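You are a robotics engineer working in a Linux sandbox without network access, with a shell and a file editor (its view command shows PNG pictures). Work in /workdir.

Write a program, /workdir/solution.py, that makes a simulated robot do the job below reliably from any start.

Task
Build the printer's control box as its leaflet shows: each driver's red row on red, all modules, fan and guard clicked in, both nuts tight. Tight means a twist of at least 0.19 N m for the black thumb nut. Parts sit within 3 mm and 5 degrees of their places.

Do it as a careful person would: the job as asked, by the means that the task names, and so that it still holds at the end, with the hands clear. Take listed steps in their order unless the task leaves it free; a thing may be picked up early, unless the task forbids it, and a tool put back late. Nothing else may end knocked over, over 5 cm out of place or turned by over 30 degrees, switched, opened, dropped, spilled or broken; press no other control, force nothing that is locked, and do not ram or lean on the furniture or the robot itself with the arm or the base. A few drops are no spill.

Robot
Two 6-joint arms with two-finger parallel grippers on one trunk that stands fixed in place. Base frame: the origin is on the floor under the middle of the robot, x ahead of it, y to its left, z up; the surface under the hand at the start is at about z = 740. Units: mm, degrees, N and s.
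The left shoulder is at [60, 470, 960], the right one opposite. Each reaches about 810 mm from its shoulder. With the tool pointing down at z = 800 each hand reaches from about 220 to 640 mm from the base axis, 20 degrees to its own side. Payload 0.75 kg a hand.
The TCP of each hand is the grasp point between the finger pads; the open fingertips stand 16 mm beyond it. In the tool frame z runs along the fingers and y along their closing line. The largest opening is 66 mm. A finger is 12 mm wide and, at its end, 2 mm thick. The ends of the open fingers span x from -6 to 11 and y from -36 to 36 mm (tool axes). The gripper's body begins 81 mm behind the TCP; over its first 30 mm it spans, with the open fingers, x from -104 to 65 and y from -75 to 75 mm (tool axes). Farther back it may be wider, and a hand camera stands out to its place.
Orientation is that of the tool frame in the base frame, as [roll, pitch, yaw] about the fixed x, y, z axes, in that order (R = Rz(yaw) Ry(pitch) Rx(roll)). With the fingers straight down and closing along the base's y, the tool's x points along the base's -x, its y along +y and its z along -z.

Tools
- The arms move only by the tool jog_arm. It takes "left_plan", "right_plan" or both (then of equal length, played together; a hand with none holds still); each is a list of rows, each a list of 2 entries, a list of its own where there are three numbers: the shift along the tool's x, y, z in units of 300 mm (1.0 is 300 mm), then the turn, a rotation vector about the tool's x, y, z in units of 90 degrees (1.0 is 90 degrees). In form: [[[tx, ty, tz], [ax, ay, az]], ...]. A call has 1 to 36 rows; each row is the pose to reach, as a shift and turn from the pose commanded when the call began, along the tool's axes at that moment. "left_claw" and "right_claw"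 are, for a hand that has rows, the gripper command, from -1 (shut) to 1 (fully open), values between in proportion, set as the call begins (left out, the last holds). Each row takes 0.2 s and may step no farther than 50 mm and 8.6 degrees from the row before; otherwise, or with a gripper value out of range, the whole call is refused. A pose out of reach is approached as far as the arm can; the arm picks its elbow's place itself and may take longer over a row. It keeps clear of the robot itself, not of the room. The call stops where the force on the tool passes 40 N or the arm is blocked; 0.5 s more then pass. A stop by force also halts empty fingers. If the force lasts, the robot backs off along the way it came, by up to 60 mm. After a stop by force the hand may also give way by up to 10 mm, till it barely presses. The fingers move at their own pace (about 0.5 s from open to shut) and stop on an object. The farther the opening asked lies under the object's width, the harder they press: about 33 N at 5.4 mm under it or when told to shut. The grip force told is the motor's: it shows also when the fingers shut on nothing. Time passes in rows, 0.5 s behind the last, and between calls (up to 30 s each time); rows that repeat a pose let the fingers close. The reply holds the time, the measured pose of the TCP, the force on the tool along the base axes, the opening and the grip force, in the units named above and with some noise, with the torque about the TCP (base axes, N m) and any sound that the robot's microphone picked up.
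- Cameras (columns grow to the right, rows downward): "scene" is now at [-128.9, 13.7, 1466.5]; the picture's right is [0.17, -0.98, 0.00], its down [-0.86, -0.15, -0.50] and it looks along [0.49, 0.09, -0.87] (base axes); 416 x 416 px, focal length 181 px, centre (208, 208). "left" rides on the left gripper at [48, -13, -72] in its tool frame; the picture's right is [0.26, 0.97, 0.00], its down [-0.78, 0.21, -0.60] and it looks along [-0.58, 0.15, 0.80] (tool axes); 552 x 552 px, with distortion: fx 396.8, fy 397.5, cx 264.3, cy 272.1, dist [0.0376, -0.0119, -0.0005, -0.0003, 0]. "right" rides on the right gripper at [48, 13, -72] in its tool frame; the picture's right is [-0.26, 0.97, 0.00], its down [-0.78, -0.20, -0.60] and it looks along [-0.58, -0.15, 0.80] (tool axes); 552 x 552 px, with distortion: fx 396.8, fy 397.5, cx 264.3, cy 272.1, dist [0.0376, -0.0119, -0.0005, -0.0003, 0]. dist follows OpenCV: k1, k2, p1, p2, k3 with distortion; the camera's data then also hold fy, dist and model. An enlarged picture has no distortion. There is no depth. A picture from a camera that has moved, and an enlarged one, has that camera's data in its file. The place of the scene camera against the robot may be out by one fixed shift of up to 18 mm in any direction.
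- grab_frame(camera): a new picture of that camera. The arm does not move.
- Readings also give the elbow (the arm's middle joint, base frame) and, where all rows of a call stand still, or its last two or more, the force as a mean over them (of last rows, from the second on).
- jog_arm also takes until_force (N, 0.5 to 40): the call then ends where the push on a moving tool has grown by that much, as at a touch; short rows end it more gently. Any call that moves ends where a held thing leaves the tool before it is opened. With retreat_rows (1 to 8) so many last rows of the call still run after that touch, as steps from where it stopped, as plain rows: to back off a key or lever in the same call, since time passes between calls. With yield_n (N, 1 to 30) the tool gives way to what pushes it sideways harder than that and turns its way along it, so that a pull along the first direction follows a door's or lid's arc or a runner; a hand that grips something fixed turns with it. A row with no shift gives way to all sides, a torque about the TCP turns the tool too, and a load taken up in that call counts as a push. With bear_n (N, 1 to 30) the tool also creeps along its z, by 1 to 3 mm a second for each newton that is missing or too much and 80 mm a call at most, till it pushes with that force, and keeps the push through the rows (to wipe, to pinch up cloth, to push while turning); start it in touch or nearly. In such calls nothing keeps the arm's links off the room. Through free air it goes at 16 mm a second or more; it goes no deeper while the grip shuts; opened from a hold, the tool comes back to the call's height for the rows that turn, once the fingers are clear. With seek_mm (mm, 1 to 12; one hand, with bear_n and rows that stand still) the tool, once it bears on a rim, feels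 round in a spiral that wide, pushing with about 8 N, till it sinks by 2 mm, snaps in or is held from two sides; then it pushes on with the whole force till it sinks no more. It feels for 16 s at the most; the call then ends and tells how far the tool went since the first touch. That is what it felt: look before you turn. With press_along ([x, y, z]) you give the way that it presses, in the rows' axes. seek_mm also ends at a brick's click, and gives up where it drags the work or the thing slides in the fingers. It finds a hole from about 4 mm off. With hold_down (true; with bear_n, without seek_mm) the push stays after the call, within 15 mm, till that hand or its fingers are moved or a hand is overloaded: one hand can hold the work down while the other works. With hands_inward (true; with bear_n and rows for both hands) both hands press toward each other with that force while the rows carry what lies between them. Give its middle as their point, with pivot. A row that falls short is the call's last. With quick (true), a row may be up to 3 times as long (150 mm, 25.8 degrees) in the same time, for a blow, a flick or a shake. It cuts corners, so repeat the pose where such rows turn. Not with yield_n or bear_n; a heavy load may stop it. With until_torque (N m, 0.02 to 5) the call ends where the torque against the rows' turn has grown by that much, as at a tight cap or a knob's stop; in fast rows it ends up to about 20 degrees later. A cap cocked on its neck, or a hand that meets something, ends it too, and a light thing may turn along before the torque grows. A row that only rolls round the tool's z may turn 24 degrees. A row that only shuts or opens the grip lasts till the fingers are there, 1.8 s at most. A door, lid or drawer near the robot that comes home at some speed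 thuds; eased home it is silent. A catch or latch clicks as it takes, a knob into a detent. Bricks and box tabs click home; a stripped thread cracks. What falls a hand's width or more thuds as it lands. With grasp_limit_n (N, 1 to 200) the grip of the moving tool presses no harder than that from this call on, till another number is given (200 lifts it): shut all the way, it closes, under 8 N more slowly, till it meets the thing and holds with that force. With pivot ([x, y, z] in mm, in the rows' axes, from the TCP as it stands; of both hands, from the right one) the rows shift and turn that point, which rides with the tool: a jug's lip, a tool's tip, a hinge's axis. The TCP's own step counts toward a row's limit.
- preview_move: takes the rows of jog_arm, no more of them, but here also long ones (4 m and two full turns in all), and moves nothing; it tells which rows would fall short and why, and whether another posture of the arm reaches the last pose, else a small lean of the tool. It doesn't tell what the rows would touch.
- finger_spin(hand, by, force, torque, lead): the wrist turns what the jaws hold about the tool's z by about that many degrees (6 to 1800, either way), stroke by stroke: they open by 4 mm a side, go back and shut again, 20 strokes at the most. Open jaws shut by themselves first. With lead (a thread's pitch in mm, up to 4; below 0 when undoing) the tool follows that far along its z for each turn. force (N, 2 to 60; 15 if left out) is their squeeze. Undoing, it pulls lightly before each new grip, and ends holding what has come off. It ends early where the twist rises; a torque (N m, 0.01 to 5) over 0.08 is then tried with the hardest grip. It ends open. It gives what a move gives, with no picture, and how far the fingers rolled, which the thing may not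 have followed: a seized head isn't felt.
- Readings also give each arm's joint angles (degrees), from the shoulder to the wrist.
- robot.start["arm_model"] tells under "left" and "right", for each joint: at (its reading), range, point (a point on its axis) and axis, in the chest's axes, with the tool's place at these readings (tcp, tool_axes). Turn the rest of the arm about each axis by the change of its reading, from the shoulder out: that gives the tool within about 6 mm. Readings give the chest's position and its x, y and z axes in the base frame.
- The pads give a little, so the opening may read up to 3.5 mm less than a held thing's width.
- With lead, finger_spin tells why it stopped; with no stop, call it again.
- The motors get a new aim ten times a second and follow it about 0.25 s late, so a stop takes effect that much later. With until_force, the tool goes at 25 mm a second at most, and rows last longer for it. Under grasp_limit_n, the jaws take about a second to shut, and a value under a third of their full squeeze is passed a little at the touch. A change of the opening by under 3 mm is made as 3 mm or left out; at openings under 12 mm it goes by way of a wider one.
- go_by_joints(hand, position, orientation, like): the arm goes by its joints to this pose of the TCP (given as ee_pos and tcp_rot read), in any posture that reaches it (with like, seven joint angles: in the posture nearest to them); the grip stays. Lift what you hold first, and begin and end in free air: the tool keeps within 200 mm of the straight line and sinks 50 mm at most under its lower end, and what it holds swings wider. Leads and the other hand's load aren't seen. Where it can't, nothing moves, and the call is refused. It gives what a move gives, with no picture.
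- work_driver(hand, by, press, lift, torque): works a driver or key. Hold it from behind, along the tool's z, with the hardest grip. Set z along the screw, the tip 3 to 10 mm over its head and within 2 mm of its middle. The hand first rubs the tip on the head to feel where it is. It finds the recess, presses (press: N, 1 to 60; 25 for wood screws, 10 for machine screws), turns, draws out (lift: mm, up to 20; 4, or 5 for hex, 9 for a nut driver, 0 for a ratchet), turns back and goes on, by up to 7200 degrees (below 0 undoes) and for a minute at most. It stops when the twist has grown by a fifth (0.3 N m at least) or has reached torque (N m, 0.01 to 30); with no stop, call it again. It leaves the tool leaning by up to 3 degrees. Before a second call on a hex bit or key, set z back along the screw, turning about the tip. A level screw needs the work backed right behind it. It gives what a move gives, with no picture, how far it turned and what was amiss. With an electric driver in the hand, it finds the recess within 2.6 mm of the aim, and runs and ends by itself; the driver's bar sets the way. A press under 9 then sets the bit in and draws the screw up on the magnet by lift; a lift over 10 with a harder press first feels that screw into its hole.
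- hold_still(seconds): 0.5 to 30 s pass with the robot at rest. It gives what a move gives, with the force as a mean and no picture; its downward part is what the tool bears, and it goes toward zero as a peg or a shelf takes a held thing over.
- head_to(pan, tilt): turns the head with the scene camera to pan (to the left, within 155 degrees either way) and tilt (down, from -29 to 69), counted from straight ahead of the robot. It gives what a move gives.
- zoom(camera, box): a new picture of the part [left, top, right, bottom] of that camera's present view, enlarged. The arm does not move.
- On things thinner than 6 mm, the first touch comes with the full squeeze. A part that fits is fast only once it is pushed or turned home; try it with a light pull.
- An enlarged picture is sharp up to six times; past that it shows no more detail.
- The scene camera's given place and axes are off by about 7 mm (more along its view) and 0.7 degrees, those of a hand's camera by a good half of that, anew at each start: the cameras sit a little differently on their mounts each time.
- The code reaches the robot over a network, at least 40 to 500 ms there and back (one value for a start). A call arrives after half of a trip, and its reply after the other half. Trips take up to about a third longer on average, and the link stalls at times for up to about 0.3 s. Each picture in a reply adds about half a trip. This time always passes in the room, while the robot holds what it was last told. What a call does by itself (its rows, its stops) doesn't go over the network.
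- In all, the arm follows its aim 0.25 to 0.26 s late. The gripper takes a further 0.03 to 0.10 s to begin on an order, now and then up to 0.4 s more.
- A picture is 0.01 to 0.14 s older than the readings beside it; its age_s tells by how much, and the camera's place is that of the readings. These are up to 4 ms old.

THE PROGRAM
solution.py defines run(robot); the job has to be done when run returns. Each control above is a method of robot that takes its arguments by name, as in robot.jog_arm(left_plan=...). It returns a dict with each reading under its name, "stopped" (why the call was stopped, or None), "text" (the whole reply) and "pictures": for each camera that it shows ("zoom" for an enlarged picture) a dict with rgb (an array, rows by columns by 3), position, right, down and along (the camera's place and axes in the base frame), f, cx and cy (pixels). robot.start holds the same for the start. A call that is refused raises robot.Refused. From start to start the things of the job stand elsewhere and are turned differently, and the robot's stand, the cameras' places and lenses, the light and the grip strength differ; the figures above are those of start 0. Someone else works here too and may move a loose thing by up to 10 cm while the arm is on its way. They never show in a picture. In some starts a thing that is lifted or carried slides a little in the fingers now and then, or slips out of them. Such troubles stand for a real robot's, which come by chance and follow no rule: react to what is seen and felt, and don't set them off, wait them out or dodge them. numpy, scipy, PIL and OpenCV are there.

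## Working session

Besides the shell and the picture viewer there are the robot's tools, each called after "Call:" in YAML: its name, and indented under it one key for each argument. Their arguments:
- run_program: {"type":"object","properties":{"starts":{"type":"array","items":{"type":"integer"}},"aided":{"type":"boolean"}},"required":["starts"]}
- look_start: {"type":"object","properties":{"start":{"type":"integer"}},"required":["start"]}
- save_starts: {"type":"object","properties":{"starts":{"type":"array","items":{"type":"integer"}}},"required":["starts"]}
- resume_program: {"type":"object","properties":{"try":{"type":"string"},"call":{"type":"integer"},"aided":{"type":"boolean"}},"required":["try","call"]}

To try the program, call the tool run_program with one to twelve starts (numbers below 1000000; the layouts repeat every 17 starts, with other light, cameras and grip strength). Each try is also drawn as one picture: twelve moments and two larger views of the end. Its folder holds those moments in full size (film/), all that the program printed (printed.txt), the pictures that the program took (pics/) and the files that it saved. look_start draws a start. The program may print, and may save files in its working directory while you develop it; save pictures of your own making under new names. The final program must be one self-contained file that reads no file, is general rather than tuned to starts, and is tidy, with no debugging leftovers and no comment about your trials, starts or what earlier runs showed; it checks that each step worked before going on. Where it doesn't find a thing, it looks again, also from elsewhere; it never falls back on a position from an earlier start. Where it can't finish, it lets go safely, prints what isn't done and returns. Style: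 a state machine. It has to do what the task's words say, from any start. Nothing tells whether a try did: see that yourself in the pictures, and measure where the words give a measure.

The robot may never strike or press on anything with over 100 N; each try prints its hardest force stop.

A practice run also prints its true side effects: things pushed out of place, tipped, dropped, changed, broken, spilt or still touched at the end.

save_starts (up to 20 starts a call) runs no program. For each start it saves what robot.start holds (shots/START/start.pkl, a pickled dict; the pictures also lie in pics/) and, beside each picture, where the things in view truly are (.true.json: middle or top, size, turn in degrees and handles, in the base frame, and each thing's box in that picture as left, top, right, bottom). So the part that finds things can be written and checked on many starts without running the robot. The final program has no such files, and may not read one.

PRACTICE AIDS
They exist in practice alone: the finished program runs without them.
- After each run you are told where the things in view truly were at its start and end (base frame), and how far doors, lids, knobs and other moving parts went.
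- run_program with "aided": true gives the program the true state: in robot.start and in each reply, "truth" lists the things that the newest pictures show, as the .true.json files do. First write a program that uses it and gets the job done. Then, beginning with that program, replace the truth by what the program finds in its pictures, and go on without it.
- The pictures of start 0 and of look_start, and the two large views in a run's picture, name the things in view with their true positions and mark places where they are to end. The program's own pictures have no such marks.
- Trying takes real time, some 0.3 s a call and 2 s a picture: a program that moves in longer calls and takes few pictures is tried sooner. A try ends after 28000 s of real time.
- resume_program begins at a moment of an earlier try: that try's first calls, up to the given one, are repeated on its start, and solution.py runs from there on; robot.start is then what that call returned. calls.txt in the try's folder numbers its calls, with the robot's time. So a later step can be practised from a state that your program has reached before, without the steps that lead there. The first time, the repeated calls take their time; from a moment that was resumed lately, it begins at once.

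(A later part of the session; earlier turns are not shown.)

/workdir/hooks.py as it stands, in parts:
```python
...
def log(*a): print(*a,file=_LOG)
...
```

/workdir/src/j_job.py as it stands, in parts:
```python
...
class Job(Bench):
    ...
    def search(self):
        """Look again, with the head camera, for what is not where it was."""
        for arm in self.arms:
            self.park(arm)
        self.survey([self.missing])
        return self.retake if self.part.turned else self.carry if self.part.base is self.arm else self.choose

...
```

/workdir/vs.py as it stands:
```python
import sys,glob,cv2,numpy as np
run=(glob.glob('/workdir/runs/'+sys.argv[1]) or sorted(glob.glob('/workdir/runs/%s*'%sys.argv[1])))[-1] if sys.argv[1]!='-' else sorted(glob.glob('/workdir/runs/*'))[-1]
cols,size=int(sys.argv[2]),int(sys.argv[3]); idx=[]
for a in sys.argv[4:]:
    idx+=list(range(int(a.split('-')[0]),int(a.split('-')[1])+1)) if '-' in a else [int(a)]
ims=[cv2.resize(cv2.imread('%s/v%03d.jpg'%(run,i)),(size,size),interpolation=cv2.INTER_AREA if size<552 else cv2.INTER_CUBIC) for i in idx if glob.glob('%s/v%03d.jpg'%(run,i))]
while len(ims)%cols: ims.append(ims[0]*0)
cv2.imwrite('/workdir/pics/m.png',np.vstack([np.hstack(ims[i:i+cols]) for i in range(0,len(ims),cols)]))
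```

```bash
cd /workdir && ./L 056_start28 | sed -n '/^ c184 /,/^ c193 /p' | cut -c1-170; python vs.py 056_start28 3 520 54 55 58 59 60 61
```

```text
 c184 r wiggle 3.5 proud [0.38 0.01 46.39] F[4 4 5] gap 12.5/33
 v58 c185 look_in_hand doubt 2 share 0.53 moved [-0.44 0.1 -1.28 -0.04 -1.31 -0] 0.3s
-- lower right sleeve 
 c186 r slide [-0 -0 -14] proud [-0.57 0.15 35.82] F[2 2 6] gap 12.5/33
 c187 r slide [-0 -0 -14] proud [-1.1 0.29 20.9] F[3 3 5] gap 12.5/33
 c188 r slide [-0 -0 -14] proud [-1.23 0.37 7.65] F[3 4 5] gap 12.5/33
 c189 r slide [-0 -0 -7.15] proud [-1.13 0.49 0.55] F[2 4 5] gap 12.5/33
 v59 c190 look_in_hand doubt 2 share 0.25 moved [-0.26 -0.19 -0.17 0.24 -0.61 0.01] 0.4s
 v60 c190 look_in_hand doubt 3 share 0.31 moved [-0.15 -0.14 -0.87 0.27 -0.95 0.01] 0.3s
 v61 c190 look_in_hand doubt 8 share 0.25 moved [-0.13 -0.14 -0.79 0.26 -0.86 0.01] 0.5s
TROUBLE the right sleeve is not in the fingers
== state recover at call 190
-- recover right sleeve 
 c191 r rest proud [-1.16 0.58 0.24] F[6 10 0] gap 12.5/33
 c192 r move err [-0.22 0.02 0.9 0.16 -0.12 0.05] proud [-1.21 0.58 69.29] F[1 2 -7] gap 12.5/33
 v62 c193 look_in_hand doubt 2 share 0.59 moved [0.02 -0.24 -0.24 0.35 -0.15 0.02] 0.4s
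-- carry right sleeve 
 c194 r move err [-1.65 -1.8 -0.65 -0.42 0.29 0.1] F[8 14 -2] gap 12.5/33
 v63 c195 look_in_hand doubt 2 share 0.56 moved [-0.06 0.16 -0.08 -0.23 -0.15 -0.01] 0.4s
 v64 c195 look doubt 10 share 0.56 moved [0.41 -0.16 1.15 -0.25 0.07 0.01] 0.7s
== state offer at call 195
-- offer right sleeve 
 c196 r move err [-1.37 -0.46 -1.52 -0.43 -0.04 0.22] proud [2.12 6.11 70.6] F[2 3 4] gap 12.5/33
 v65 c197 look_in_hand doubt 2 share 0.56 moved [-0.04 0.14 -0.14 -0.19 -0.17 -0.01] 0.3s
 v66 c197 look doubt 2 share 0.59 moved [-0.45 0.16 0.56 -0.07 -0.2 0.03] 0.0s
 c198 r slide [-2.83 1.2 -10.4] proud [0.98 3.78 60.99] F[2 2 4] gap 12.5/33
 c199 r slide [-1.71 0.54 -5.91] proud [0.44 2.29 54.7] F[2 1 4] gap 12.5/34
 c200 r slide [-1.32 0.21 -2.81] proud [-0.05 1.11 51.71] F[2 2 6] gap 12.5/33
 c201 r slide [-0.75 -0.15 -1.61] proud [-0.42 0.22 49.91] F[2 1 4] gap 12.5/33
 c201 r close_in miss [-0.2 -0.43 0.19] askew [-0.62 0.16 0.21] proud [-0.42 0.22 49.91] F[2 1 4] gap 12.5/33
-- enter right sleeve 
 c202 r wiggle 3.5 proud [-0.69 0.41 45.67] F[1 -1 1] gap 12.5/33
 v67 c203 look_in_hand doubt 2 share 0.53 moved [-0.29 0.14 -0.42 -0.14 -0.94 -0.01] 0.4s
-- lower right sleeve 
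 c204 r slide [-0 -0 -14] proud [-1.24 0.86 34.65] F[1 1 5] gap 12.5/33
 c205 r slide [-0 -0 -14] proud [-1.03 0.97 21.49] F[2 3 4] gap 12.5/33
 c206 r slide [-0 -0 -14] proud [-0.93 0.39 6.97] F[2 2 4] gap 12.5/33
 c207 r slide [-0 -0 -6.47] proud [-0.95 0.51 1.17] F[2 1 5] gap 12.5/33
 v68 c208 look_in_hand doubt 2 share 0.21 moved [-0.02 0.21 -0.03 -0.25 -0.31 -0.01] 0.3s
 v69 c208 look_in_hand doubt 3 share 0.20 moved [-0.46 -0.11 -4.44 0.57 -4.33 0.28] 0.3s
 v70 c208 look_in_hand doubt 8 share 0.19 moved [-1.02 -0.32 -0.73 0.48 -1.98 0.18] 0.6s
TROUBLE the right sleeve is not in the fingers
== state recover at call 208
-- recover right sleeve 
 c209 r rest proud [-0.69 0.13 1.09] F[-2 -4 -2] gap 12.5/33
 c210 r move err [0.25 0.73 1.99 -0.05 0.12 -0.15] proud [-1.29 0.57 70.39] F[-1 -0 -7] gap 12.5/33
 v71 c211 look_in_hand doubt 2 share 0.57 moved [-0.26 -0.27 -0.39 0.44 -0.87 0.03] 0.4s
-- carry right sleeve 
 c212 r move err [0.57 -0.75 -0.83 0.05 -0.06 0.05] F[9 15 -1] gap 12.5/33
 v72 c213 look_in_hand doubt 2 share 0.56 moved [-0.29 0.19 -0.11 -0.27 -0.73 -0.02] 0.3s
 v73 c213 look doubt 10 share 0.57 moved [0.35 -0.34 0.86 -0.3 0.08 0.02] 0.7s
== state offer at call 213
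-- offer right sleeve 
 c214 r move err [-0.42 -0.5 -2.44 0.24 -0.1 0.08] proud [1.86 7.06 69.65] F[1 2 4] gap 12.5/33
 v74 c215 look_in_hand doubt 2 share 0.54 moved [-0.32 0.18 -0.2 -0.24 -0.82 -0.01] 0.4s
 v75 c215 look doubt 2 share 0.60 moved [-0.19 0.53 0.76 -0.05 -0.18 -0.07] 0.1s
 c216 r slide [-3.68 1.07 -9.06] proud [0.52 3.95 61.56] F[2 2 5] gap 12.5/33
 c217 r slide [-1.87 0.05 -6.47] proud [-0.04 2.16 55.47] F[1 2 6] gap 12.5/33
 c218 r slide [-1.17 -0.27 -3.57] proud [-0.11 0.42 51.4] F[2 2 5] gap 12.5/33
 c219 r slide [-0.07 -0.18 -1.3] proud [0 0.23 49.47] F[2 3 4] gap 12.5/33
 c219 r close_in miss [-0.23 -0.01 0.63] askew [0.06 0.07 0.17] proud [0 0.23 49.47] F[2 3 4] gap 12.5/33
-- enter right sleeve 
 c220 r wiggle 3.5 proud [-0.22 0.11 46.05] F[0 -1 2] gap 12.5/33
 v76 c221 look_in_hand doubt 2 share 0.53 moved [-0.58 0.16 -0.4 -0.19 -1.5 -0.01] 0.3s
-- lower right sleeve 
 c222 r slide [-0 -0 -14] proud [-0.9 0.28 33.45] F[-0 -2 3] gap 12.5/33
 c223 r slide [-0 -0 -14] proud [-0.83 0.14 21] F[2 2 4] gap 12.5/33
 c224 r slide [-0 -0 -14] proud [-0.81 0.01 6.2] F[1 0 4] gap 12.5/33
 c225 r slide [-0 -0 -5.7] proud [-0.97 0.04 1.15] F[1 2 4] gap 12.5/33
 v77 c226 look_in_hand doubt 2 share 0.19 moved [0.4 0.15 0.01 -0.14 0.15 -0.01] 0.4s
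 v78 c226 look_in_hand doubt 3 share 0.21 moved [-1.01 -0.34 -0.68 0.53 -1.85 0.17] 0.4s
 v79 c226 look_in_hand doubt 8 share 0.21 moved [-0.99 -0.34 -0.79 0.54 -1.91 0.19] 0.7s
TROUBLE the right sleeve is not in the fingers
== state recover at call 226
-- recover right sleeve 
 c227 r rest proud [-0.38 -0.36 0.89] F[-4 -8 -2] gap 12.5/33
 c228 r move err [0.47 1.42 1.29 -0.1 0.03 -0.15] proud [-1.66 0.37 69.7] F[1 -0 -7] gap 12.5/33
 v80 c229 look_in_hand doubt 2 share 0.55 moved [-0.53 -0.02 -0.39 0.07 -1.41 0.01] 0.4s
-- carry right sleeve 
 c230 r move err [-0.64 -0.97 0.1 0.1 -0.04 0.21] F[8 15 -2] gap 12.5/33
 v81 c231 look_in_hand doubt 2 share 0.55 moved [-0.54 0.2 -0.1 -0.28 -1.24 -0.02] 0.3s
 v82 c231 look doubt 10 share 0.56 moved [-0.08 -0.26 0.88 -0.16 0.01 0.04] 0.6s
== state offer at call 231
-- offer right sleeve 
 c232 r move err [-2.77 -1.55 -0.23 -0.36 0.13 0.22] proud [3.14 4.53 71.89] F[2 2 5] gap 12.5/33
 v83 c233 look_in_hand doubt 2 share 0.55 moved [-0.72 0.11 -0.33 -0.11 -1.62 -0.01] 0.2s
 v84 c233 look doubt 2 share 0.61 moved [-0.15 -0.04 0.82 0.04 -0.2 0.05] 0.0s
 c234 r slide [-1.08 1.87 -11.35] proud [1.78 4.82 60.33] F[2 2 4] gap 12.5/33
 c235 r slide [-2.81 1.26 -5.24] proud [0.41 2.39 54.85] F[1 2 4] gap 12.5/33
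 c236 r slide [-1.43 0.16 -2.96] proud [-1.2 0.78 51.97] F[1 2 4] gap 12.5/33
 c237 r slide [-0.37 -1.29 -1.87] proud [-0.44 -0.06 47.94] F[4 7 4] gap 12.5/33
 c237 r close_in miss [0.08 -0.44 2.16] askew [-0.22 -0.05 0.19] proud [-0.44 -0.06 47.94] F[4 7 4] gap 12.5/33
-- enter right sleeve 
 c238 r wiggle 3.5 proud [-1.58 0.22 44.14] F[2 2 2] gap 12.5/32
 v85 c239 look_in_hand doubt 2 share 0.49 moved [-0.14 0.27 -0.59 -0.29 -1.27 -0.02] 0.4s
-- lower right sleeve 
 c240 r slide [-0 -0 -14] proud [-1.2 -0.12 31.93] F[0 3 4] gap 12.5/32
 c241 r slide [-0 -0 -14] proud [-0.35 -0.9 19.47] F[2 2 4] gap 12.5/34
 c242 r slide [-0 -0 -14] proud [-1.16 -0.19 5.18] F[2 2 5] gap 12.5/33
 c243 r slide [-0 -0 -4.68] proud [-0.61 -0.46 0.67] F[2 1 8] gap 12.5/33
 v86 c244 look_in_hand doubt 2 share 0.17 moved [0.21 -0.09 -0.03 0.18 -0.4 0.01] 0.4s
 v87 c244 look_in_hand doubt 3 share 0.20 moved [-0.15 0.27 -0.12 -0.38 -0.39 -0.07] 0.4s
 v88 c244 look_in_hand doubt 8 share 0.20 moved [-0.16 0.27 -0.11 -0.38 -0.4 -0.07] 0.7s
TROUBLE the right sleeve is not in the fingers
== state recover at call 244
-- recover right sleeve 
 c245 r rest proud [-0.6 -0.46 0.87] F[-2 -4 -1] gap 12.5/33
 c246 r move err [0.56 1.13 0.32 0.22 -0.02 0.25] proud [-1.87 0.43 68.71] F[2 3 -7] gap 12.5/33
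 v89 c247 look_in_hand doubt 2 share 0.54 moved [-0.89 0.14 -0.41 -0.16 -2.14 -0.01] 0.4s
-- carry right sleeve 
 c248 r move err [0.62 -1.71 -1.96 -0.44 -0.05 0.35] F[9 16 -2] gap 12.5/32
 v90 c249 look_in_hand doubt 2 share 0.52 moved [0.15 0.15 0.04 -0.2 0.2 -0.02] 0.4s
 v91 c249 look doubt 10 share 0.54 moved [0.3 0.05 1.02 -0.15 -0.03 0.06] 0.7s
== state offer at call 249
-- offer right sleeve 
 c250 r move err [-1.96 0.53 -0.4 0.01 0.06 0.33] proud [0.96 5.46 71.7] F[1 2 4] gap 12.5/34
 v92 c251 look_in_hand doubt 2 share 0.52 moved [0.35 0.37 -0.3 -0.46 0.25 -0.05] 0.4s
 v93 c251 look doubt 2 share 0.61 moved [-0.18 0.07 0.98 -0.05 -0.1 -0.06] 0.1s
 c252 r slide [-1.47 0.03 -11.13] proud [1.54 4.18 60.91] F[1 3 4] gap 12.5/33
 c253 r slide [-2.19 1.02 -5.82] proud [-0.53 1.23 55.11] F[2 2 5] gap 12.5/33
 c254 r slide [-0.24 -0.73 -3.21] proud [-0.18 0.89 51.81] F[1 4 4] gap 12.5/34
 c255 r slide [-0.54 -0.28 -1.71] proud [-0.06 0.55 50.63] F[1 1 4] gap 12.5/33
 c255 r close_in miss [-0.55 -0.09 -0.53] askew [-0.01 0.38 0.42] proud [-0.06 0.55 50.63] F[1 1 4] gap 12.5/33
-- enter right sleeve 
 c256 r wiggle 3.5 proud [-0.2 0.1 47.37] F[2 5 3] gap 12.5/33
 v94 c257 look_in_hand doubt 2 share 0.49 moved [-0.29 0.03 -0.1 -0.04 -0.67 -0] 0.4s
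 c258 r wiggle 3.5 proud [-0.78 -0.01 44.46] F[1 2 4] gap 12.5/33
 v95 c259 look_in_hand doubt 2 share 0.52 moved [-0.55 0 -0.18 0.03 -1.35 0.01] 0.3s
-- lower right sleeve 
 c260 r slide [-0 -0 -14] proud [-0.17 -0 31.72] F[-1 -4 4] gap 12.5/33
 c261 r slide [-0 -0 -14] proud [-0.29 0.13 17.7] F[-1 -1 4] gap 12.5/33
 c262 r slide [-0 -0 -14] proud [-1.08 0.32 4.25] F[3 3 3] gap 12.5/32
 c263 r slide [-0 -0 -3.75] proud [-0.62 0.07 1.05] F[1 1 4] gap 12.5/33
 v96 c264 look_in_hand doubt 2 share 0.19 moved [0.15 0.02 0.04 -0.01 -0.33 -0] 0.4s
 v97 c264 look_in_hand doubt 3 share 0.19 moved [0.94 0.29 0.21 -0.43 1.32 -0.1] 0.3s
 v98 c264 look_in_hand doubt 8 share 0.19 moved [-0.43 -0.01 -0.24 0.01 -0.82 0.01] 0.6s
TROUBLE the right sleeve is not in the fingers
== state recover at call 264
-- recover right sleeve 
 c265 r rest proud [-0.42 0.06 0.84] F[-0 -1 -3] gap 12.5/33
 c266 r move err [-0.13 1.62 2.29 0.31 -0.06 0.24] proud [-2.17 0.19 70.68] F[2 3 -7] gap 12.5/32
 v99 c267 look_in_hand doubt 2 share 0.56 moved [-0.57 0.1 -0.12 -0.12 -1.33 -0.02] 0.4s
-- carry right sleeve 
 c268 r move err [-0.85 -1.76 -1.14 -0.43 0.06 -0.03] F[8 13 -3] gap 12.5/33
 v100 c269 look_in_hand doubt 2 share 0.56 moved [-0.35 0.14 -0 -0.2 -0.95 -0.03] 0.4s
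 v101 c269 look doubt 10 share 0.51 moved [0.05 -0.07 0.6 -0.04 -0.31 0.05] 0.7s
== state offer at call 269
-- offer right sleeve 
 c270 r move err [-1.67 -0.18 -2.02 -0.19 0.06 -0.05] proud [1.8 5.74 70.06] F[2 2 4] gap 12.5/32
 v102 c271 look_in_hand doubt 2 share 0.46 moved [-0.44 0.16 -0.16 -0.21 -1.18 -0.03] 0.4s
 v103 c271 look_in_hand doubt 3 share 0.46 moved [-0.13 0.07 -0.33 -0.08 -0.42 -0.02] 0.4s
 v104 c271 look_in_hand doubt 8 share 0.46 moved [-0.13 0.07 -0.33 -0.08 -0.42 -0.02] 0.6s
 v105 c271 look doubt 2 share 0.61 moved [-0.21 0.19 0.61 -0.02 -0.19 -0.03] 0.0s
 c272 r slide [-1.81 0.87 -9.17] proud [1.78 3.56 61.56] F[1 3 4] gap 12.5/33
 c273 r slide [-1.59 1.25 -6.47] proud [0.74 2.1 55.47] F[1 2 4] gap 12.5/33
 c274 r slide [-1.17 0.48 -3.57] proud [0.15 1.12 51.17] F[3 2 4] gap 12.5/33
 c275 r slide [-0.78 0.04 -1.08] proud [-0.01 0.22 49.98] F[2 2 4] gap 12.5/33
 c275 r close_in miss [-0.22 -0.02 0.12] askew [-0.05 -0.26 -0.09] proud [-0.01 0.22 49.98] F[2 2 4] gap 12.5/33
-- enter right sleeve 
 c276 r wiggle 3.5 proud [0.04 -0.33 45.82] F[3 6 5] gap 12.5/33
 v106 c277 look_in_hand doubt 2 share 0.52 moved [-0.57 0.16 -0.26 -0.19 -1.49 -0.03] 0.3s
-- lower right sleeve 
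 c278 r slide [-0 -0 -14] proud [0.15 -0.21 34.73] F[-2 -2 5] gap 12.5/33
 c279 r slide [-0 -0 -14] proud [0.03 -0.36 20.76] F[1 2 4] gap 12.5/32
 c280 r slide [-0 -0 -14] proud [0.07 -0.22 7.12] F[2 2 4] gap 12.5/33
 c281 r slide [-0 -0 -6.62] proud [-0.03 -0.23 1] F[2 3 7] gap 12.5/33
 v107 c282 look_in_hand doubt 2 share 0.21 moved [-0.14 0.08 0.01 -0.11 -0.78 -0.01] 0.4s
 v108 c282 look_in_hand doubt 3 share 0.22 moved [0.11 0.19 -0.13 -0.27 -0.01 -0.09] 0.3s
 v109 c282 look_in_hand doubt 8 share 0.22 moved [0.15 0.2 -0.09 -0.28 0.06 -0.08] 0.6s
TROUBLE the right sleeve is not in the fingers
== state recover at call 282
-- recover right sleeve 
 c283 r rest proud [-0.09 -0.15 1.1] F[5 8 -1] gap 12.5/33
 c284 r move err [0.46 1.02 3.04 0.26 -0.15 0.35] proud [-1.19 0.7 71.42] F[6 10 -5] gap 12.5/33
 v110 c285 look_in_hand doubt 2 share 0.54 moved [-0.68 -0.12 -0.22 0.18 -1.6 0.03] 0.4s
-- carry right sleeve 
 c286 r move err [-1.2 -2.49 -3.62 -0.29 0.29 0.3] F[9 14 -1] gap 12.5/33
 v111 c287 look_in_hand doubt 2 share 0.55 moved [-0.41 0.23 -0.03 -0.33 -1.13 -0.05] 0.3s
 v112 c287 look doubt 10 share 0.51 moved [0.25 -0.17 0.32 0.19 -0.42 -0.02] 0.4s
== state offer at call 287
-- offer right sleeve 
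 c288 r move err [0.54 2.19 1.21 0.24 -0.25 0.42] proud [-0.83 8.4 73.23] F[2 2 5] gap 12.5/33
 v113 c289 look_in_hand doubt 2 share 0.51 moved [-0.79 0.07 -0.12 -0.08 -1.68 -0.01] 0.4s
 v114 c289 look doubt 2 share 0.61 moved [-0.06 0.35 0.82 0.05 -0.21 -0.08] 0.0s
 c290 r slide [-4.38 -1.64 -11.58] proud [1.88 3.18 59.5] F[2 3 4] gap 12.5/33
 c291 r slide [-1.22 1.37 -4.41] proud [0.39 2.34 56.19] F[2 2 4] gap 12.5/33
 c292 r slide [-1.4 0.11 -4.3] proud [0.15 1.37 52.08] F[2 2 5] gap 12.5/33
 c293 r slide [-1.03 0.02 -1.98] proud [0.22 0.03 50.4] F[3 3 5] gap 12.5/33
 c293 r close_in miss [-0.04 0.22 -0.3] askew [0.61 -1 0.51] proud [0.22 0.03 50.4] F[3 3 5] gap 12.5/33
-- enter right sleeve 
 c294 r wiggle 3.5 proud [0.58 -0.32 45.48] F[-0 -0 1] gap 12.5/33
 v115 c295 look_in_hand doubt 2 share 0.45 moved [-0.41 0.23 -0.43 -0.25 -1.89 -0.04] 0.4s
-- lower right sleeve 
 c296 r slide [-0 -0 -14] proud [0.26 -0.8 36.89] F[2 2 4] gap 12.5/33
 c297 r slide [-0 -0 -14] proud [0.29 -0.21 22.87] F[0 3 5] gap 12.5/33
 c298 r slide [-0 -0 -14] proud [-0.19 0.07 9.92] F[2 3 6] gap 12.5/33
 c299 r slide [-0 -0 -9.42] proud [0.2 0.31 1.28] F[1 -2 8] gap 12.5/33
 v116 c300 look_in_hand doubt 2 share 0.26 moved [-0.95 -0.44 -0.05 0.48 -1.15 0.11] 0.4s
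 v117 c300 look_in_hand doubt 3 share 0.28 moved [-1.05 -0.56 0.46 0.61 -0.95 0.24] 0.3s
 v118 c300 look_in_hand doubt 8 share 0.27 moved [-1.09 -0.53 0.46 0.55 -1 0.24] 0.5s
TROUBLE the right sleeve is not in the fingers
== state recover at call 300
-- recover right sleeve 
 c301 r rest proud [0.36 0.28 1.8] F[4 8 -1] gap 12.5/33
 c302 r move err [-0.25 0.34 1.12 -0.27 0.13 0.25] proud [0.12 0.22 69.54] F[-0 0 -7] gap 12.5/34
 v119 c303 look_in_hand doubt 2 share 0.47 moved [-0.49 0.06 -0.11 -0.14 -0.5 -0.03] 0.4s
-- carry right sleeve 
 c304 r move err [-0.64 -0.31 -0.98 -0.13 0.16 -0.11] F[8 15 -2] gap 12.5/33
 v120 c305 look_in_hand doubt 2 share 0.51 moved [-0.28 0.19 0.19 -0.35 -0.03 -0.06] 0.4s
 v121 c305 look doubt 10 share 0.51 moved [-0 -0.25 0.41 -0.08 -0.39 0.05] 0.8s
== state offer at call 305
-- offer right sleeve 
 c306 r move err [-1.23 0.38 -0.11 0.08 -0.19 0.21] proud [1.19 6.37 71.93] F[2 3 4] gap 12.5/33
 v122 c307 look_in_hand doubt 2 share 0.44 moved [-0.22 0.18 0.03 -0.34 -0.06 -0.06] 0.4s
 v123 c307 look doubt 2 share 0.61 moved [-0.1 0.12 1.05 0.07 -0.24 0] 0.1s
 c308 r slide [-2.16 0.12 -10.61] proud [0.97 4.96 60.48] F[2 1 5] gap 12.5/33
 c309 r slide [-2.95 0.38 -5.4] proud [1.42 2.18 54.11] F[1 2 5] gap 12.5/33
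 c310 r slide [-1.29 1.14 -2.22] proud [0.07 0.34 51.72] F[2 2 4] gap 12.5/34
 c311 r slide [-0 -0 -1.62] proud [-0.09 0.22 50.24] F[0 2 5] gap 12.5/33
 c311 r close_in miss [-0.22 -0.1 -0.14] askew [-0.18 -0.4 0.23] proud [-0.09 0.22 50.24] F[0 2 5] gap 12.5/33
-- enter right sleeve 
 c312 r wiggle 3.5 proud [-0.02 0.27 45.2] F[2 2 3] gap 12.5/33
 v124 c313 look_in_hand doubt 2 share 0.43 moved [-0.7 -0.04 -0.03 0.02 -0.92 0.01] 0.3s
-- lower right sleeve 
 c314 r slide [-0 -0 -14] proud [0.07 0.36 34.56] F[1 3 5] gap 12.5/33
 c315 r slide [-0 -0 -14] proud [-0.7 0.8 20.55] F[0 2 4] gap 12.5/32
 c316 r slide [-0 -0 -14] proud [-0.56 0.37 6.86] F[2 2 4] gap 12.5/33
 c317 r slide [-0 -0 -6.36] proud [-0.89 0.54 0.95] F[0 3 7] gap 12.5/33
 v125 c318 look_in_hand doubt 2 share 0.31 moved [-1.19 -0.42 -0.08 0.54 -1.61 0.13] 0.4s
 v126 c318 look_in_hand doubt 3 share 0.32 moved [-0.75 -0.45 0.65 0.58 -0.55 0.27] 0.4s
 v127 c318 look_in_hand doubt 8 share 0.29 moved [-0.22 -0.6 -0.29 0.83 -0.52 0.4] 0.6s
TROUBLE the right sleeve is not in the fingers
== state recover at call 318
-- recover right sleeve 
 c319 r rest proud [-0.29 0.36 1.39] F[-0 -1 -1] gap 12.5/33
 c320 r move err [0.13 1.05 0.07 0.05 0.09 0.34] proud [-1.42 0.8 68.46] F[0 0 -7] gap 12.5/34
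 v128 c321 look_in_hand doubt 2 share 0.50 moved [-0.92 -0.11 0.03 0.09 -1.17 0.02] 0.4s
-- carry right sleeve 
 c322 r move err [0.31 -0.88 -0.26 -0.18 -0.02 0.31] F[8 14 -2] gap 12.5/33
 v129 c323 look_in_hand doubt 2 share 0.55 moved [-0.56 0.09 0.18 -0.18 -0.57 -0.03] 0.4s
 v130 c323 look doubt 10 share 0.51 moved [0.16 0.07 0.05 0.23 -0.52 -0.01] 0.7s
== state offer at call 323
-- offer right sleeve 
 c324 r move err [-2.41 -0.45 -1.74 -0.29 0.15 0.09] proud [2.05 4.98 70.35] F[2 3 5] gap 12.5/33
 v131 c325 look_in_hand doubt 2 share 0.55 moved [-1.18 -0.25 0.2 0.25 -1.41 0.06] 0.4s
 v132 c325 look doubt 2 share 0.62 moved [0.04 -0.2 0.75 0.03 -0.24 -0.06] 0.0s
 c326 r slide [-1.22 0.74 -8.24] proud [1.08 4.29 62.02] F[2 3 5] gap 12.5/33
 c327 r slide [-2.3 0.48 -6.94] proud [0.79 2.71 55.81] F[1 2 5] gap 12.5/33
 c328 r slide [-1.79 0.48 -3.92] proud [0.42 0.79 52.44] F[0 2 4] gap 12.5/33
 c329 r slide [-0.47 0.31 -2.34] proud [-0.13 0.12 50.65] F[-3 -4 4] gap 12.5/33
 c329 r close_in miss [-0.11 -0.14 -0.55] askew [0.45 -0.91 0.13] proud [-0.13 0.12 50.65] F[-3 -4 4] gap 12.5/33
-- enter right sleeve 
 c330 r wiggle 3.5 proud [0.49 -0.74 46.9] F[2 3 3] gap 12.2/33
 v133 c331 look_in_hand doubt 2 share 0.45 moved [-0.6 0.22 -0.29 -0.1 -2.15 -0.03] 0.4s
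 v134 c331 look_in_hand doubt 3 share 0.47 moved [-1.11 0.42 -0.52 -0.35 -3.01 -0.23] 0.3s
 v135 c331 look_in_hand doubt 8 share 0.47 moved [-1.09 0.41 -0.52 -0.33 -2.97 -0.22] 0.5s
-- retry right sleeve 
-- back_off right sleeve 
 c332 r rest proud [-0.03 -0.86 46.84] F[2 4 -1] gap 12.2/33
 c333 r move err [0.48 0.7 1.56 0.09 -0.05 -0.02] proud [-0.77 -0.22 69.95] F[0 1 -7] gap 12.2/33
== state offer at call 333
-- offer right sleeve 
 c334 r move err [-1.47 0.18 -1.45 0.17 0.15 0.28] proud [1.71 5.61 70.62] F[1 2 5] gap 12.2/34
 v136 c335 look_in_hand doubt 2 share 0.52 moved [-0.94 -0.22 -0.06 0.25 -1.31 0.09] 0.4s
 v137 c335 look doubt 2 share 0.68 moved [0.02 0.14 0.67 0.11 -0.38 0.08] 0.1s
 c336 r slide [-2.4 -0.25 -9.65] proud [0.95 4.08 60.73] F[1 3 4] gap 12.2/32
 c337 r slide [-2.12 0.26 -5.65] proud [0.26 1.3 56.06] F[1 2 5] gap 12.2/33
 c338 r slide [-0.37 -0.03 -4.16] proud [-0.16 1.38 52.05] F[2 2 4] gap 12.2/33
 c339 r slide [-1.04 -0.31 -1.96] proud [-0.44 -0.05 49.34] F[3 3 5] gap 12.2/33
 c339 r close_in miss [0.06 -0.44 0.76] askew [1.27 -0.53 0.17] proud [-0.44 -0.05 49.34] F[3 3 5] gap 12.2/33
-- enter right sleeve 
 c340 r wiggle 3.5 proud [0.27 -1.1 45.44] F[1 0 3] gap 12.2/33
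 v138 c341 look_in_hand doubt 2 share 0.40 moved [0.87 0.27 -0.61 -0.18 -1.27 -0.06] 0.4s
 v139 c341 look_in_hand doubt 3 share 0.50 moved [-1.8 -0.44 -0.64 0.66 -4.78 0.68] 0.3s
 v140 c341 look_in_hand doubt 8 share 0.41 moved [2.59 0.38 -1.39 -0.17 0.48 -0.11] 0.6s
-- lower right sleeve 
 c342 r slide [-0 -0 -14] proud [-2.6 1.3 35.91] F[1 1 4] gap 11.9/33
 c343 r slide [-0 -0 -14] proud [-2.54 1.37 21.38] F[-0 -1 5] gap 11.9/33
 c344 r slide [-0 -0 -14] proud [-3.13 1.17 7.57] F[2 2 4] gap 11.9/33
 c345 r slide [-0 -0 -7.07] proud [-2.66 1.38 1.66] F[0 -2 6] gap 11.9/33
 v141 c346 look_in_hand doubt 2 share 0.22 moved [-0.49 -0.1 -0.19 -0.14 0.76 -0.07] 0.3s
 v142 c346 look_in_hand doubt 3 share 0.22 moved [0.51 -0.06 -0.03 -0.16 2.16 -0.14] 0.3s
 v143 c346 look_in_hand doubt 8 share 0.23 moved [0.54 -0.07 -0.29 -0.13 2.03 -0.11] 0.6s
TROUBLE the right sleeve is not in the fingers
== state recover at call 346
-- recover right sleeve 
 c347 r rest proud [-2.69 1.37 2.78] F[-4 -9 -4] gap 11.9/33
 c348 r move err [0.33 0.85 2.05 -0.01 -0.02 -0.15] proud [-3.63 2.19 70.44] F[2 2 -7] gap 11.9/33
 v144 c349 look_in_hand doubt 2 share 0.46 moved [0.28 -0.34 0.43 0.15 2.48 0.08] 0.2s
-- carry right sleeve 
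 c350 r move err [-0.87 -0.94 -0.88 0.2 -0.01 -0.21] F[10 16 -2] gap 11.9/33
 v145 c351 look_in_hand doubt 2 share 0.64 moved [1.93 0.49 0.25 -0.62 2.73 -0.21] 0.3s
 v146 c351 look doubt 10 share 0.70 moved [0.47 2.03 -1.54 0.78 -0.28 -0.43] 0.8s
== state offer at call 351
-- offer right sleeve 
 c352 r move err [-1 1.16 3.09 0.23 0.02 -0.11] proud [0.28 6.28 75.14] F[1 2 4] gap 11.9/33
 v147 c353 look_in_hand doubt 2 share 0.51 moved [-0.15 0.31 -0.02 -0.43 -0.2 -0.15] 0.3s
 v148 c353 look_in_hand doubt 3 share 0.51 moved [-0.23 0.46 -0.03 -0.6 -0.31 -0.42] 0.2s
 v149 c353 look_in_hand doubt 8 share 0.52 moved [-0.26 0.45 -0 -0.59 -0.34 -0.43] 0.4s
 v150 c353 look doubt 2 share 0.54 moved [-0.31 -0.98 -0.54 0.36 -0.16 -0.05] 0.0s
 c354 r slide [-2.3 -1.35 -12.48] proud [0.21 4.48 61.26] F[1 2 5] gap 11.9/33
 c355 r slide [-2.52 -0.39 -6.17] proud [0.89 2.32 54.27] F[1 2 6] gap 11.9/33
 c356 r slide [-1.44 0.59 -2.37] proud [0.85 1.81 52.97] F[-0 -4 7] gap 11.9/33
 c357 r slide [-1.51 0.72 -2.87] proud [-0.59 -0.05 48.7] F[3 2 4] gap 11.9/34
 c357 r close_in miss [0.07 -0.59 1.4] askew [0.95 0.24 -0.06] proud [-0.59 -0.05 48.7] F[3 2 4] gap 11.9/34
-- enter right sleeve 
 c358 r wiggle 3.5 proud [-0.3 -0.3 44.68] F[-2 -5 3] gap 11.6/33
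 v151 c359 look_in_hand doubt 2 share 0.48 moved [-0.16 -0.05 0.03 0.12 -0.3 0.04] 0.4s
-- lower right sleeve 
 c360 r slide [-0 -0 -14] proud [-0.71 0.47 33.02] F[2 2 4] gap 11.6/33
 c361 r slide [-0 -0 -14] proud [-0.83 0.68 19.4] F[1 2 5] gap 11.6/33
 c362 r slide [-0 -0 -14] proud [-0.66 0.59 5.39] F[2 0 4] gap 11.6/33
 c363 r slide [-0 -0 -4.89] proud [-0.75 0.87 2.58] F[-1 -2 10] gap 11.6/32
 c364 r slide [-0 -0 -2.08] proud [-0.74 0.97 2.58] F[2 2 14] gap 11.6/33
-- retry right sleeve 
-- back_off right sleeve 
 c365 r rest proud [-0.7 0.65 3.31] F[-4 -7 -1] gap 11.6/33
 c366 r move err [0.23 0.46 0.75 0.12 -0.2 -0.04] proud [-1.63 1.21 69.12] F[0 -0 -7] gap 11.6/33
== state offer at call 366
-- offer right sleeve 
 c367 r move err [-1.7 0.53 -0.02 -0.32 0.19 0.22] proud [1.61 4.22 72.1] F[1 -1 4] gap 11.6/33
 v152 c368 look_in_hand doubt 2 share 0.51 moved [-0.11 0.24 0.03 -0.31 0.09 -0.11] 0.4s
 v153 c368 look doubt 2 share 0.60 moved [-0.07 0.27 -0.71 0.64 -0.41 0.03] 0.1s
 c369 r slide [-1.43 0.38 -11.58] proud [-0.2 3.34 60.73] F[3 2 4] gap 11.6/33
 c370 r slide [-2.38 -0.8 -5.66] proud [0.57 1.31 54.37] F[2 2 5] gap 11.6/33
 c371 r slide [-1.48 0.21 -2.48] proud [0.03 0.48 51.93] F[4 3 5] gap 11.6/32
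 c372 r slide [-1.23 -0.18 -1.84] proud [-0.33 0.3 49.9] F[4 4 6] gap 11.6/33
 c372 r close_in miss [-1.37 -0.49 0.18] askew [-0.54 0.77 0.11] proud [-0.33 0.3 49.9] F[4 4 6] gap 11.6/33
-- back_off right sleeve 
 c373 r rest proud [-1.26 0.83 50.23] F[-5 -10 -2] gap 11.6/33
 c374 r move err [0.87 1.64 0.25 -0 -0 -0.02] proud [-3.05 1.91 68.62] F[-0 1 -6] gap 11.6/33
== state offer at call 374
-- offer right sleeve 
 c375 r move err [-2.85 -0.68 -0.5 0.23 -0.11 0.04] proud [2.19 3.39 71.57] F[2 4 5] gap 11.6/33
 v154 c376 look_in_hand doubt 2 share 0.45 moved [0.06 0.26 -0.01 -0.33 0.3 -0.11] 0.4s
 v155 c376 look doubt 2 share 0.59 moved [-0.16 0.13 -0.89 0.76 -0.62 -0] 0.0s
 c377 r slide [-0.8 1.43 -10.89] proud [0.58 3.14 60.83] F[1 2 4] gap 11.6/33
 c378 r slide [-2.16 0.03 -5.77] proud [1.13 1.43 54.26] F[0 -1 4] gap 11.6/34
 c379 r slide [-1.6 0.79 -2.37] proud [0.16 0.88 52.03] F[-1 -4 4] gap 11.6/33
 c380 r slide [-1.62 -0.06 -1.96] proud [0 0.68 50.51] F[4 3 5] gap 11.6/33
 c380 r close_in miss [-1.77 -0.16 -0.43] askew [0.15 -0.02 -0.12] proud [0 0.68 50.51] F[4 3 5] gap 11.6/33
-- back_off right sleeve 
 c381 r rest proud [-0.39 0.91 50.61] F[-0 0 -2] gap 11.6/33
 c382 r move err [0.06 0.64 1.31 0.14 0.04 0.07] proud [-1.35 1.2 69.89] F[0 1 -7] gap 11.6/33
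== state offer at call 382
-- offer right sleeve 
 c383 r move err [-1.88 -0.47 -5.18 -0.43 0.19 -0.12] proud [2.33 4.24 66.92] F[-8 -15 -1] gap 11.6/33
 v156 c384 look_in_hand doubt 2 share 0.43 moved [-0.26 0 -0.01 0.01 -0.11 0] 0.4s
 v157 c384 look doubt 2 share 0.60 moved [-0.2 -0.55 -1.81 0.77 -0.46 -0.02] 0.1s
 c385 r slide [-1.71 0.67 -6.73] proud [-0.81 4.61 62.62] F[2 4 4] gap 11.6/33
 c386 r slide [-3.59 -1.4 -7.58] proud [0.98 1.5 54.71] F[5 6 8] gap 11.6/33
 c387 r slide [-1.67 0.64 -2.82] proud [0.82 1.52 54.68] F[7 11 12] gap 11.6/33
 c388 r slide [-2.28 0.61 -4.6] proud [0.52 1.59 54.48] F[7 8 16] gap 11.6/33
 c388 r close_in miss [-2.66 0.37 -4.4] askew [0.28 -1.01 -0.33] proud [0.52 1.59 54.48] F[7 8 16] gap 11.6/33
-- back_off right sleeve 
 c389 r rest proud [0.33 1.43 54.79] F[-3 -6 -4] gap 11.6/33
 c390 r move err [0.57 2.01 4.61 0.18 0.12 -0.04] proud [-2.06 2.21 77.36] F[-0 0 -7] gap 11.6/33
== state offer at call 390
-- offer right sleeve 
 c391 r move err [-1.56 1.63 -2.02 0.47 -0.04 0.55] proud [-0.28 4.82 70] F[2 3 4] gap 11.6/33
 v158 c392 look_in_hand doubt 2 share 0.48 moved [-0.27 0.12 0.12 -0.13 -0.05 -0.04] 0.4s
 v159 c392 look doubt 2 share 0.59 moved [0.51 0.57 -0.9 0.79 -0.54 0.02] 0.1s
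 c393 r slide [-1.25 -0.72 -7.94] proud [1.49 3.02 61.6] F[1 3 4] gap 11.6/33
 c394 r slide [-2.09 0.94 -6.53] proud [0.67 0.67 54.54] F[-0 -1 4] gap 11.6/32
 c395 r slide [-0.82 0.36 -2.65] proud [0.12 0.55 52.38] F[2 3 5] gap 11.6/33
 c396 r slide [-1.3 -0.09 -2.29] proud [-0.08 0.44 51.28] F[3 3 3] gap 11.6/33
 c396 r close_in miss [-1.52 -0.23 -1.19] askew [0.64 0.1 0.47] proud [-0.08 0.44 51.28] F[3 3 3] gap 11.6/33
-- enter right sleeve 
 c397 r wiggle 3.5 proud [0.62 0.03 47.36] F[-4 -8 1] gap 11.6/33
 v160 c398 look_in_hand doubt 2 share 0.48 moved [-0.49 -0.16 -0.09 0.29 -1.11 0.1] 0.3s
 c399 r wiggle 3.5 proud [0.48 0.35 44.47] F[-0 -0 2] gap 11.6/33
 v161 c400 look_in_hand doubt 2 share 0.52 moved [-0.41 -0.23 -0.23 0.41 -1.11 0.15] 0.3s
-- lower right sleeve 
 c401 r slide [-0 -0 -14] proud [0.33 0.52 33.96] F[2 2 4] gap 11.6/33
 c402 r slide [-0 -0 -14] proud [0.08 0.59 20.14] F[3 3 4] gap 11.6/33
 c403 r slide [-0 -0 -14] proud [0.07 0.61 6.53] F[2 4 6] gap 11.6/33
 c404 r slide [-0 -0 -6.03] proud [-0.01 0.78 4.02] F[2 3 11] gap 11.6/33
 c405 r slide [-0 -0 -3.52] proud [-0.6 1.15 3.47] F[2 2 14] gap 11.6/33
 c406 r slide [-0 -0 -2.97] proud [-0.94 1.3 3.35] F[4 6 18] gap 11.6/33
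-- retry right sleeve 
-- back_off right sleeve 
 c407 r rest proud [-0.75 0.77 5.42] F[-6 -11 -2] gap 11.6/33
 c408 r move err [0.02 -0.52 1.8 -0.18 0.08 -0.05] proud [-0.99 1.36 70.21] F[0 1 -7] gap 11.6/33
== state offer at call 408
-- offer right sleeve 
 c409 r move err [-0.94 0.21 -2.45 -0.29 0.12 -0.08] proud [2.68 7.45 69.64] F[0 -1 4] gap 11.6/33
 v162 c410 look_in_hand doubt 2 share 0.46 moved [-0.06 0.18 -0 -0.23 0.43 -0.08] 0.4s
 v163 c410 look doubt 2 share 0.57 moved [-0.09 -0.09 -0.94 0.72 -0.33 0.04] 0.1s
 c411 r slide [-1.41 1 -8.39] proud [1.86 5.84 62.75] F[1 2 5] gap 11.6/33
 c412 r slide [-2.6 0.43 -7.67] proud [0.43 2.58 55.27] F[2 3 5] gap 11.6/33
 c413 r slide [-0.37 -0.71 -3.38] proud [0.93 2.34 53.57] F[7 13 13] gap 11.6/33
 c414 r slide [-0.75 -0.1 -3.48] proud [0.85 2.45 53.53] F[7 10 16] gap 11.6/33
 c414 r close_in miss [-1.19 -0.1 -3.43] askew [-1.08 0.97 -0.06] proud [0.85 2.45 53.53] F[7 10 16] gap 11.6/33
-- enter right sleeve 
TROUBLE HOPELESS loop
 c417 r move err [-1.59 -1 -0.12 0.29 -0.16 0.13] F[-3 3 -7] gap 11.6/34
 <418 grab_frame> taken
```

View /workdir/pics/m.png

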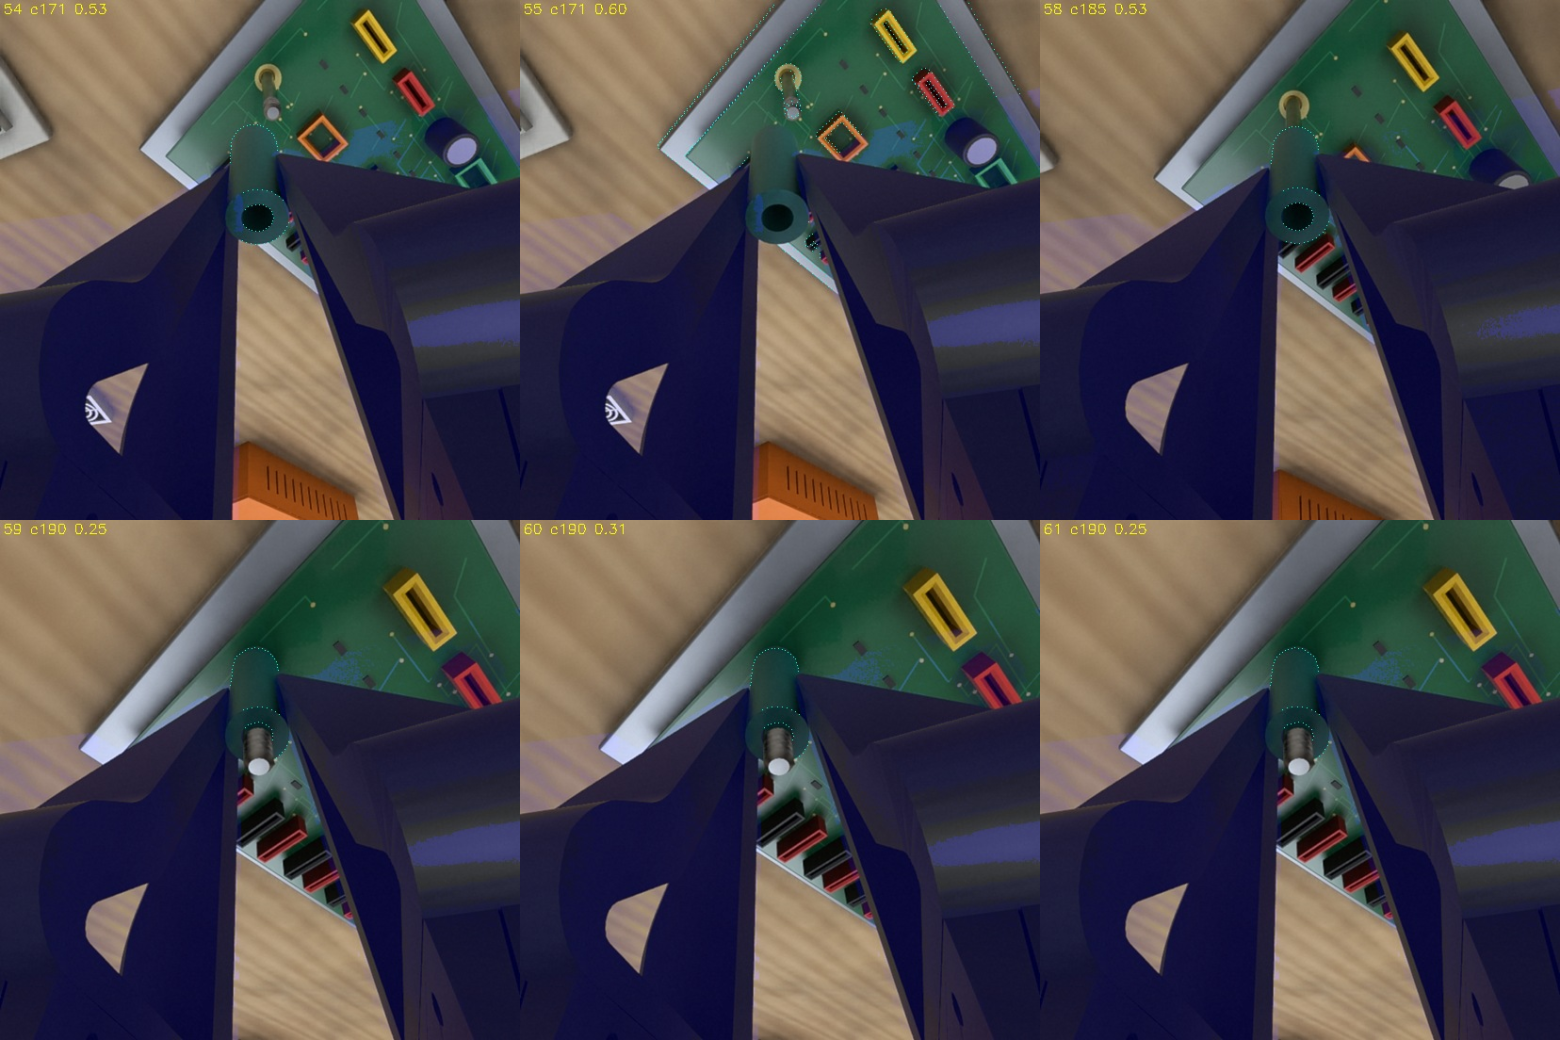

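```bash
cd /workdir && python - <<'E'
import glob,re,numpy as np
for f in sorted(glob.glob('runs/05[0-6]*/log.txt')):
    st=''; n=0; out=[]
    for l in open(f):
        if l.startswith('-- '): st=l[3:30].strip(); n+=l.startswith('-- grasp')
        m=re.search(r'c(\d+) look_in_hand doubt 2 share (\S+) moved \[(.*?)\]',l)
        if m and st.split()[0] in('grasp','carry','offer'):
            v=np.array(m[3].split(),float)
            if np.abs(v[:3]).max()>2 or np.abs(v[3:]).max()>2.5 or float(m[2])<.4: out.append('%s c%s %s %s'%(st,m[1],m[2],np.round(v,1)))
    print(f[5:-8],n,out[:5])
E
grep -l -i -E "left the tool|thud" runs/*/log.txt; grep -h -i -E "slid|slip|someone|moved by" runs/*/calls.txt | head
```

```text
050_start4 4 []
051_start4 2 []
052_start4 1 []
053_start4 2 []
054_start0 1 ['offer main board c101 0.60 [  1.8  -0.2   0.4   0.2 -10.7  -3.9]', 'offer main board c109 0.55 [-0.4  0.1 -0.3  0.1  8.9  1.9]', 'offer main board c117 0.57 [-1.5  0.2 -1.  -0.8  2.7  2.4]', 'offer main board c132 0.19 [-1.2  0.1 -0.2  0.3  3.7  0.3]', 'offer main board c140 0.27 [ 2.5 -0.2  1.3 -1.5 -5.9 -3.3]']
054_start1 22 ['grasp left nut c735 0.06 [ 0.6 -0.1  0.1 -0.1 -0.4  0. ]']
054_start2 10 ['offer yellow fuse c360 0.28 [-0.1 -0.2  0.  -0.2 -0.  -0.2]']
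054_start3 15 []
055_start0 10 ['carry fan c502 0.27 [ 0.2 -0.  -0.   0.  -1.5 -0.5]']
055_start1 10 ['grasp left sleeve c113 0.90 [-1.9 -0.1  2.2  0.3 -0.4 -0.3]', 'grasp right sleeve c151 0.19 [ 0.   0.2  0.8  0.   0.3 -0. ]']
055_start11 3 []
055_start8 6 ['grasp left nut c227 0.37 [-0.4  0.5 -0.3 -0.  -0.4  0. ]']
056_start17 7 []
056_start27 7 ['grasp right sleeve c160 0.34 [-0.8 -0.1  1.2 -0.   0.8  0.1]', 'carry hood c216 0.48 [ 1.1 -0.4  4.1  0.4  0.3  0.1]', 'grasp left nut c243 0.62 [-2.4 -0.2 -0.9 -0.  -0.4  0. ]']
056_start28 4 ['carry right sleeve c351 0.64 [ 1.9  0.5  0.2 -0.6  2.7 -0.2]']
runs/047_start4/log.txt
runs/048_start4/log.txt
runs/054_start1/log.txt
```

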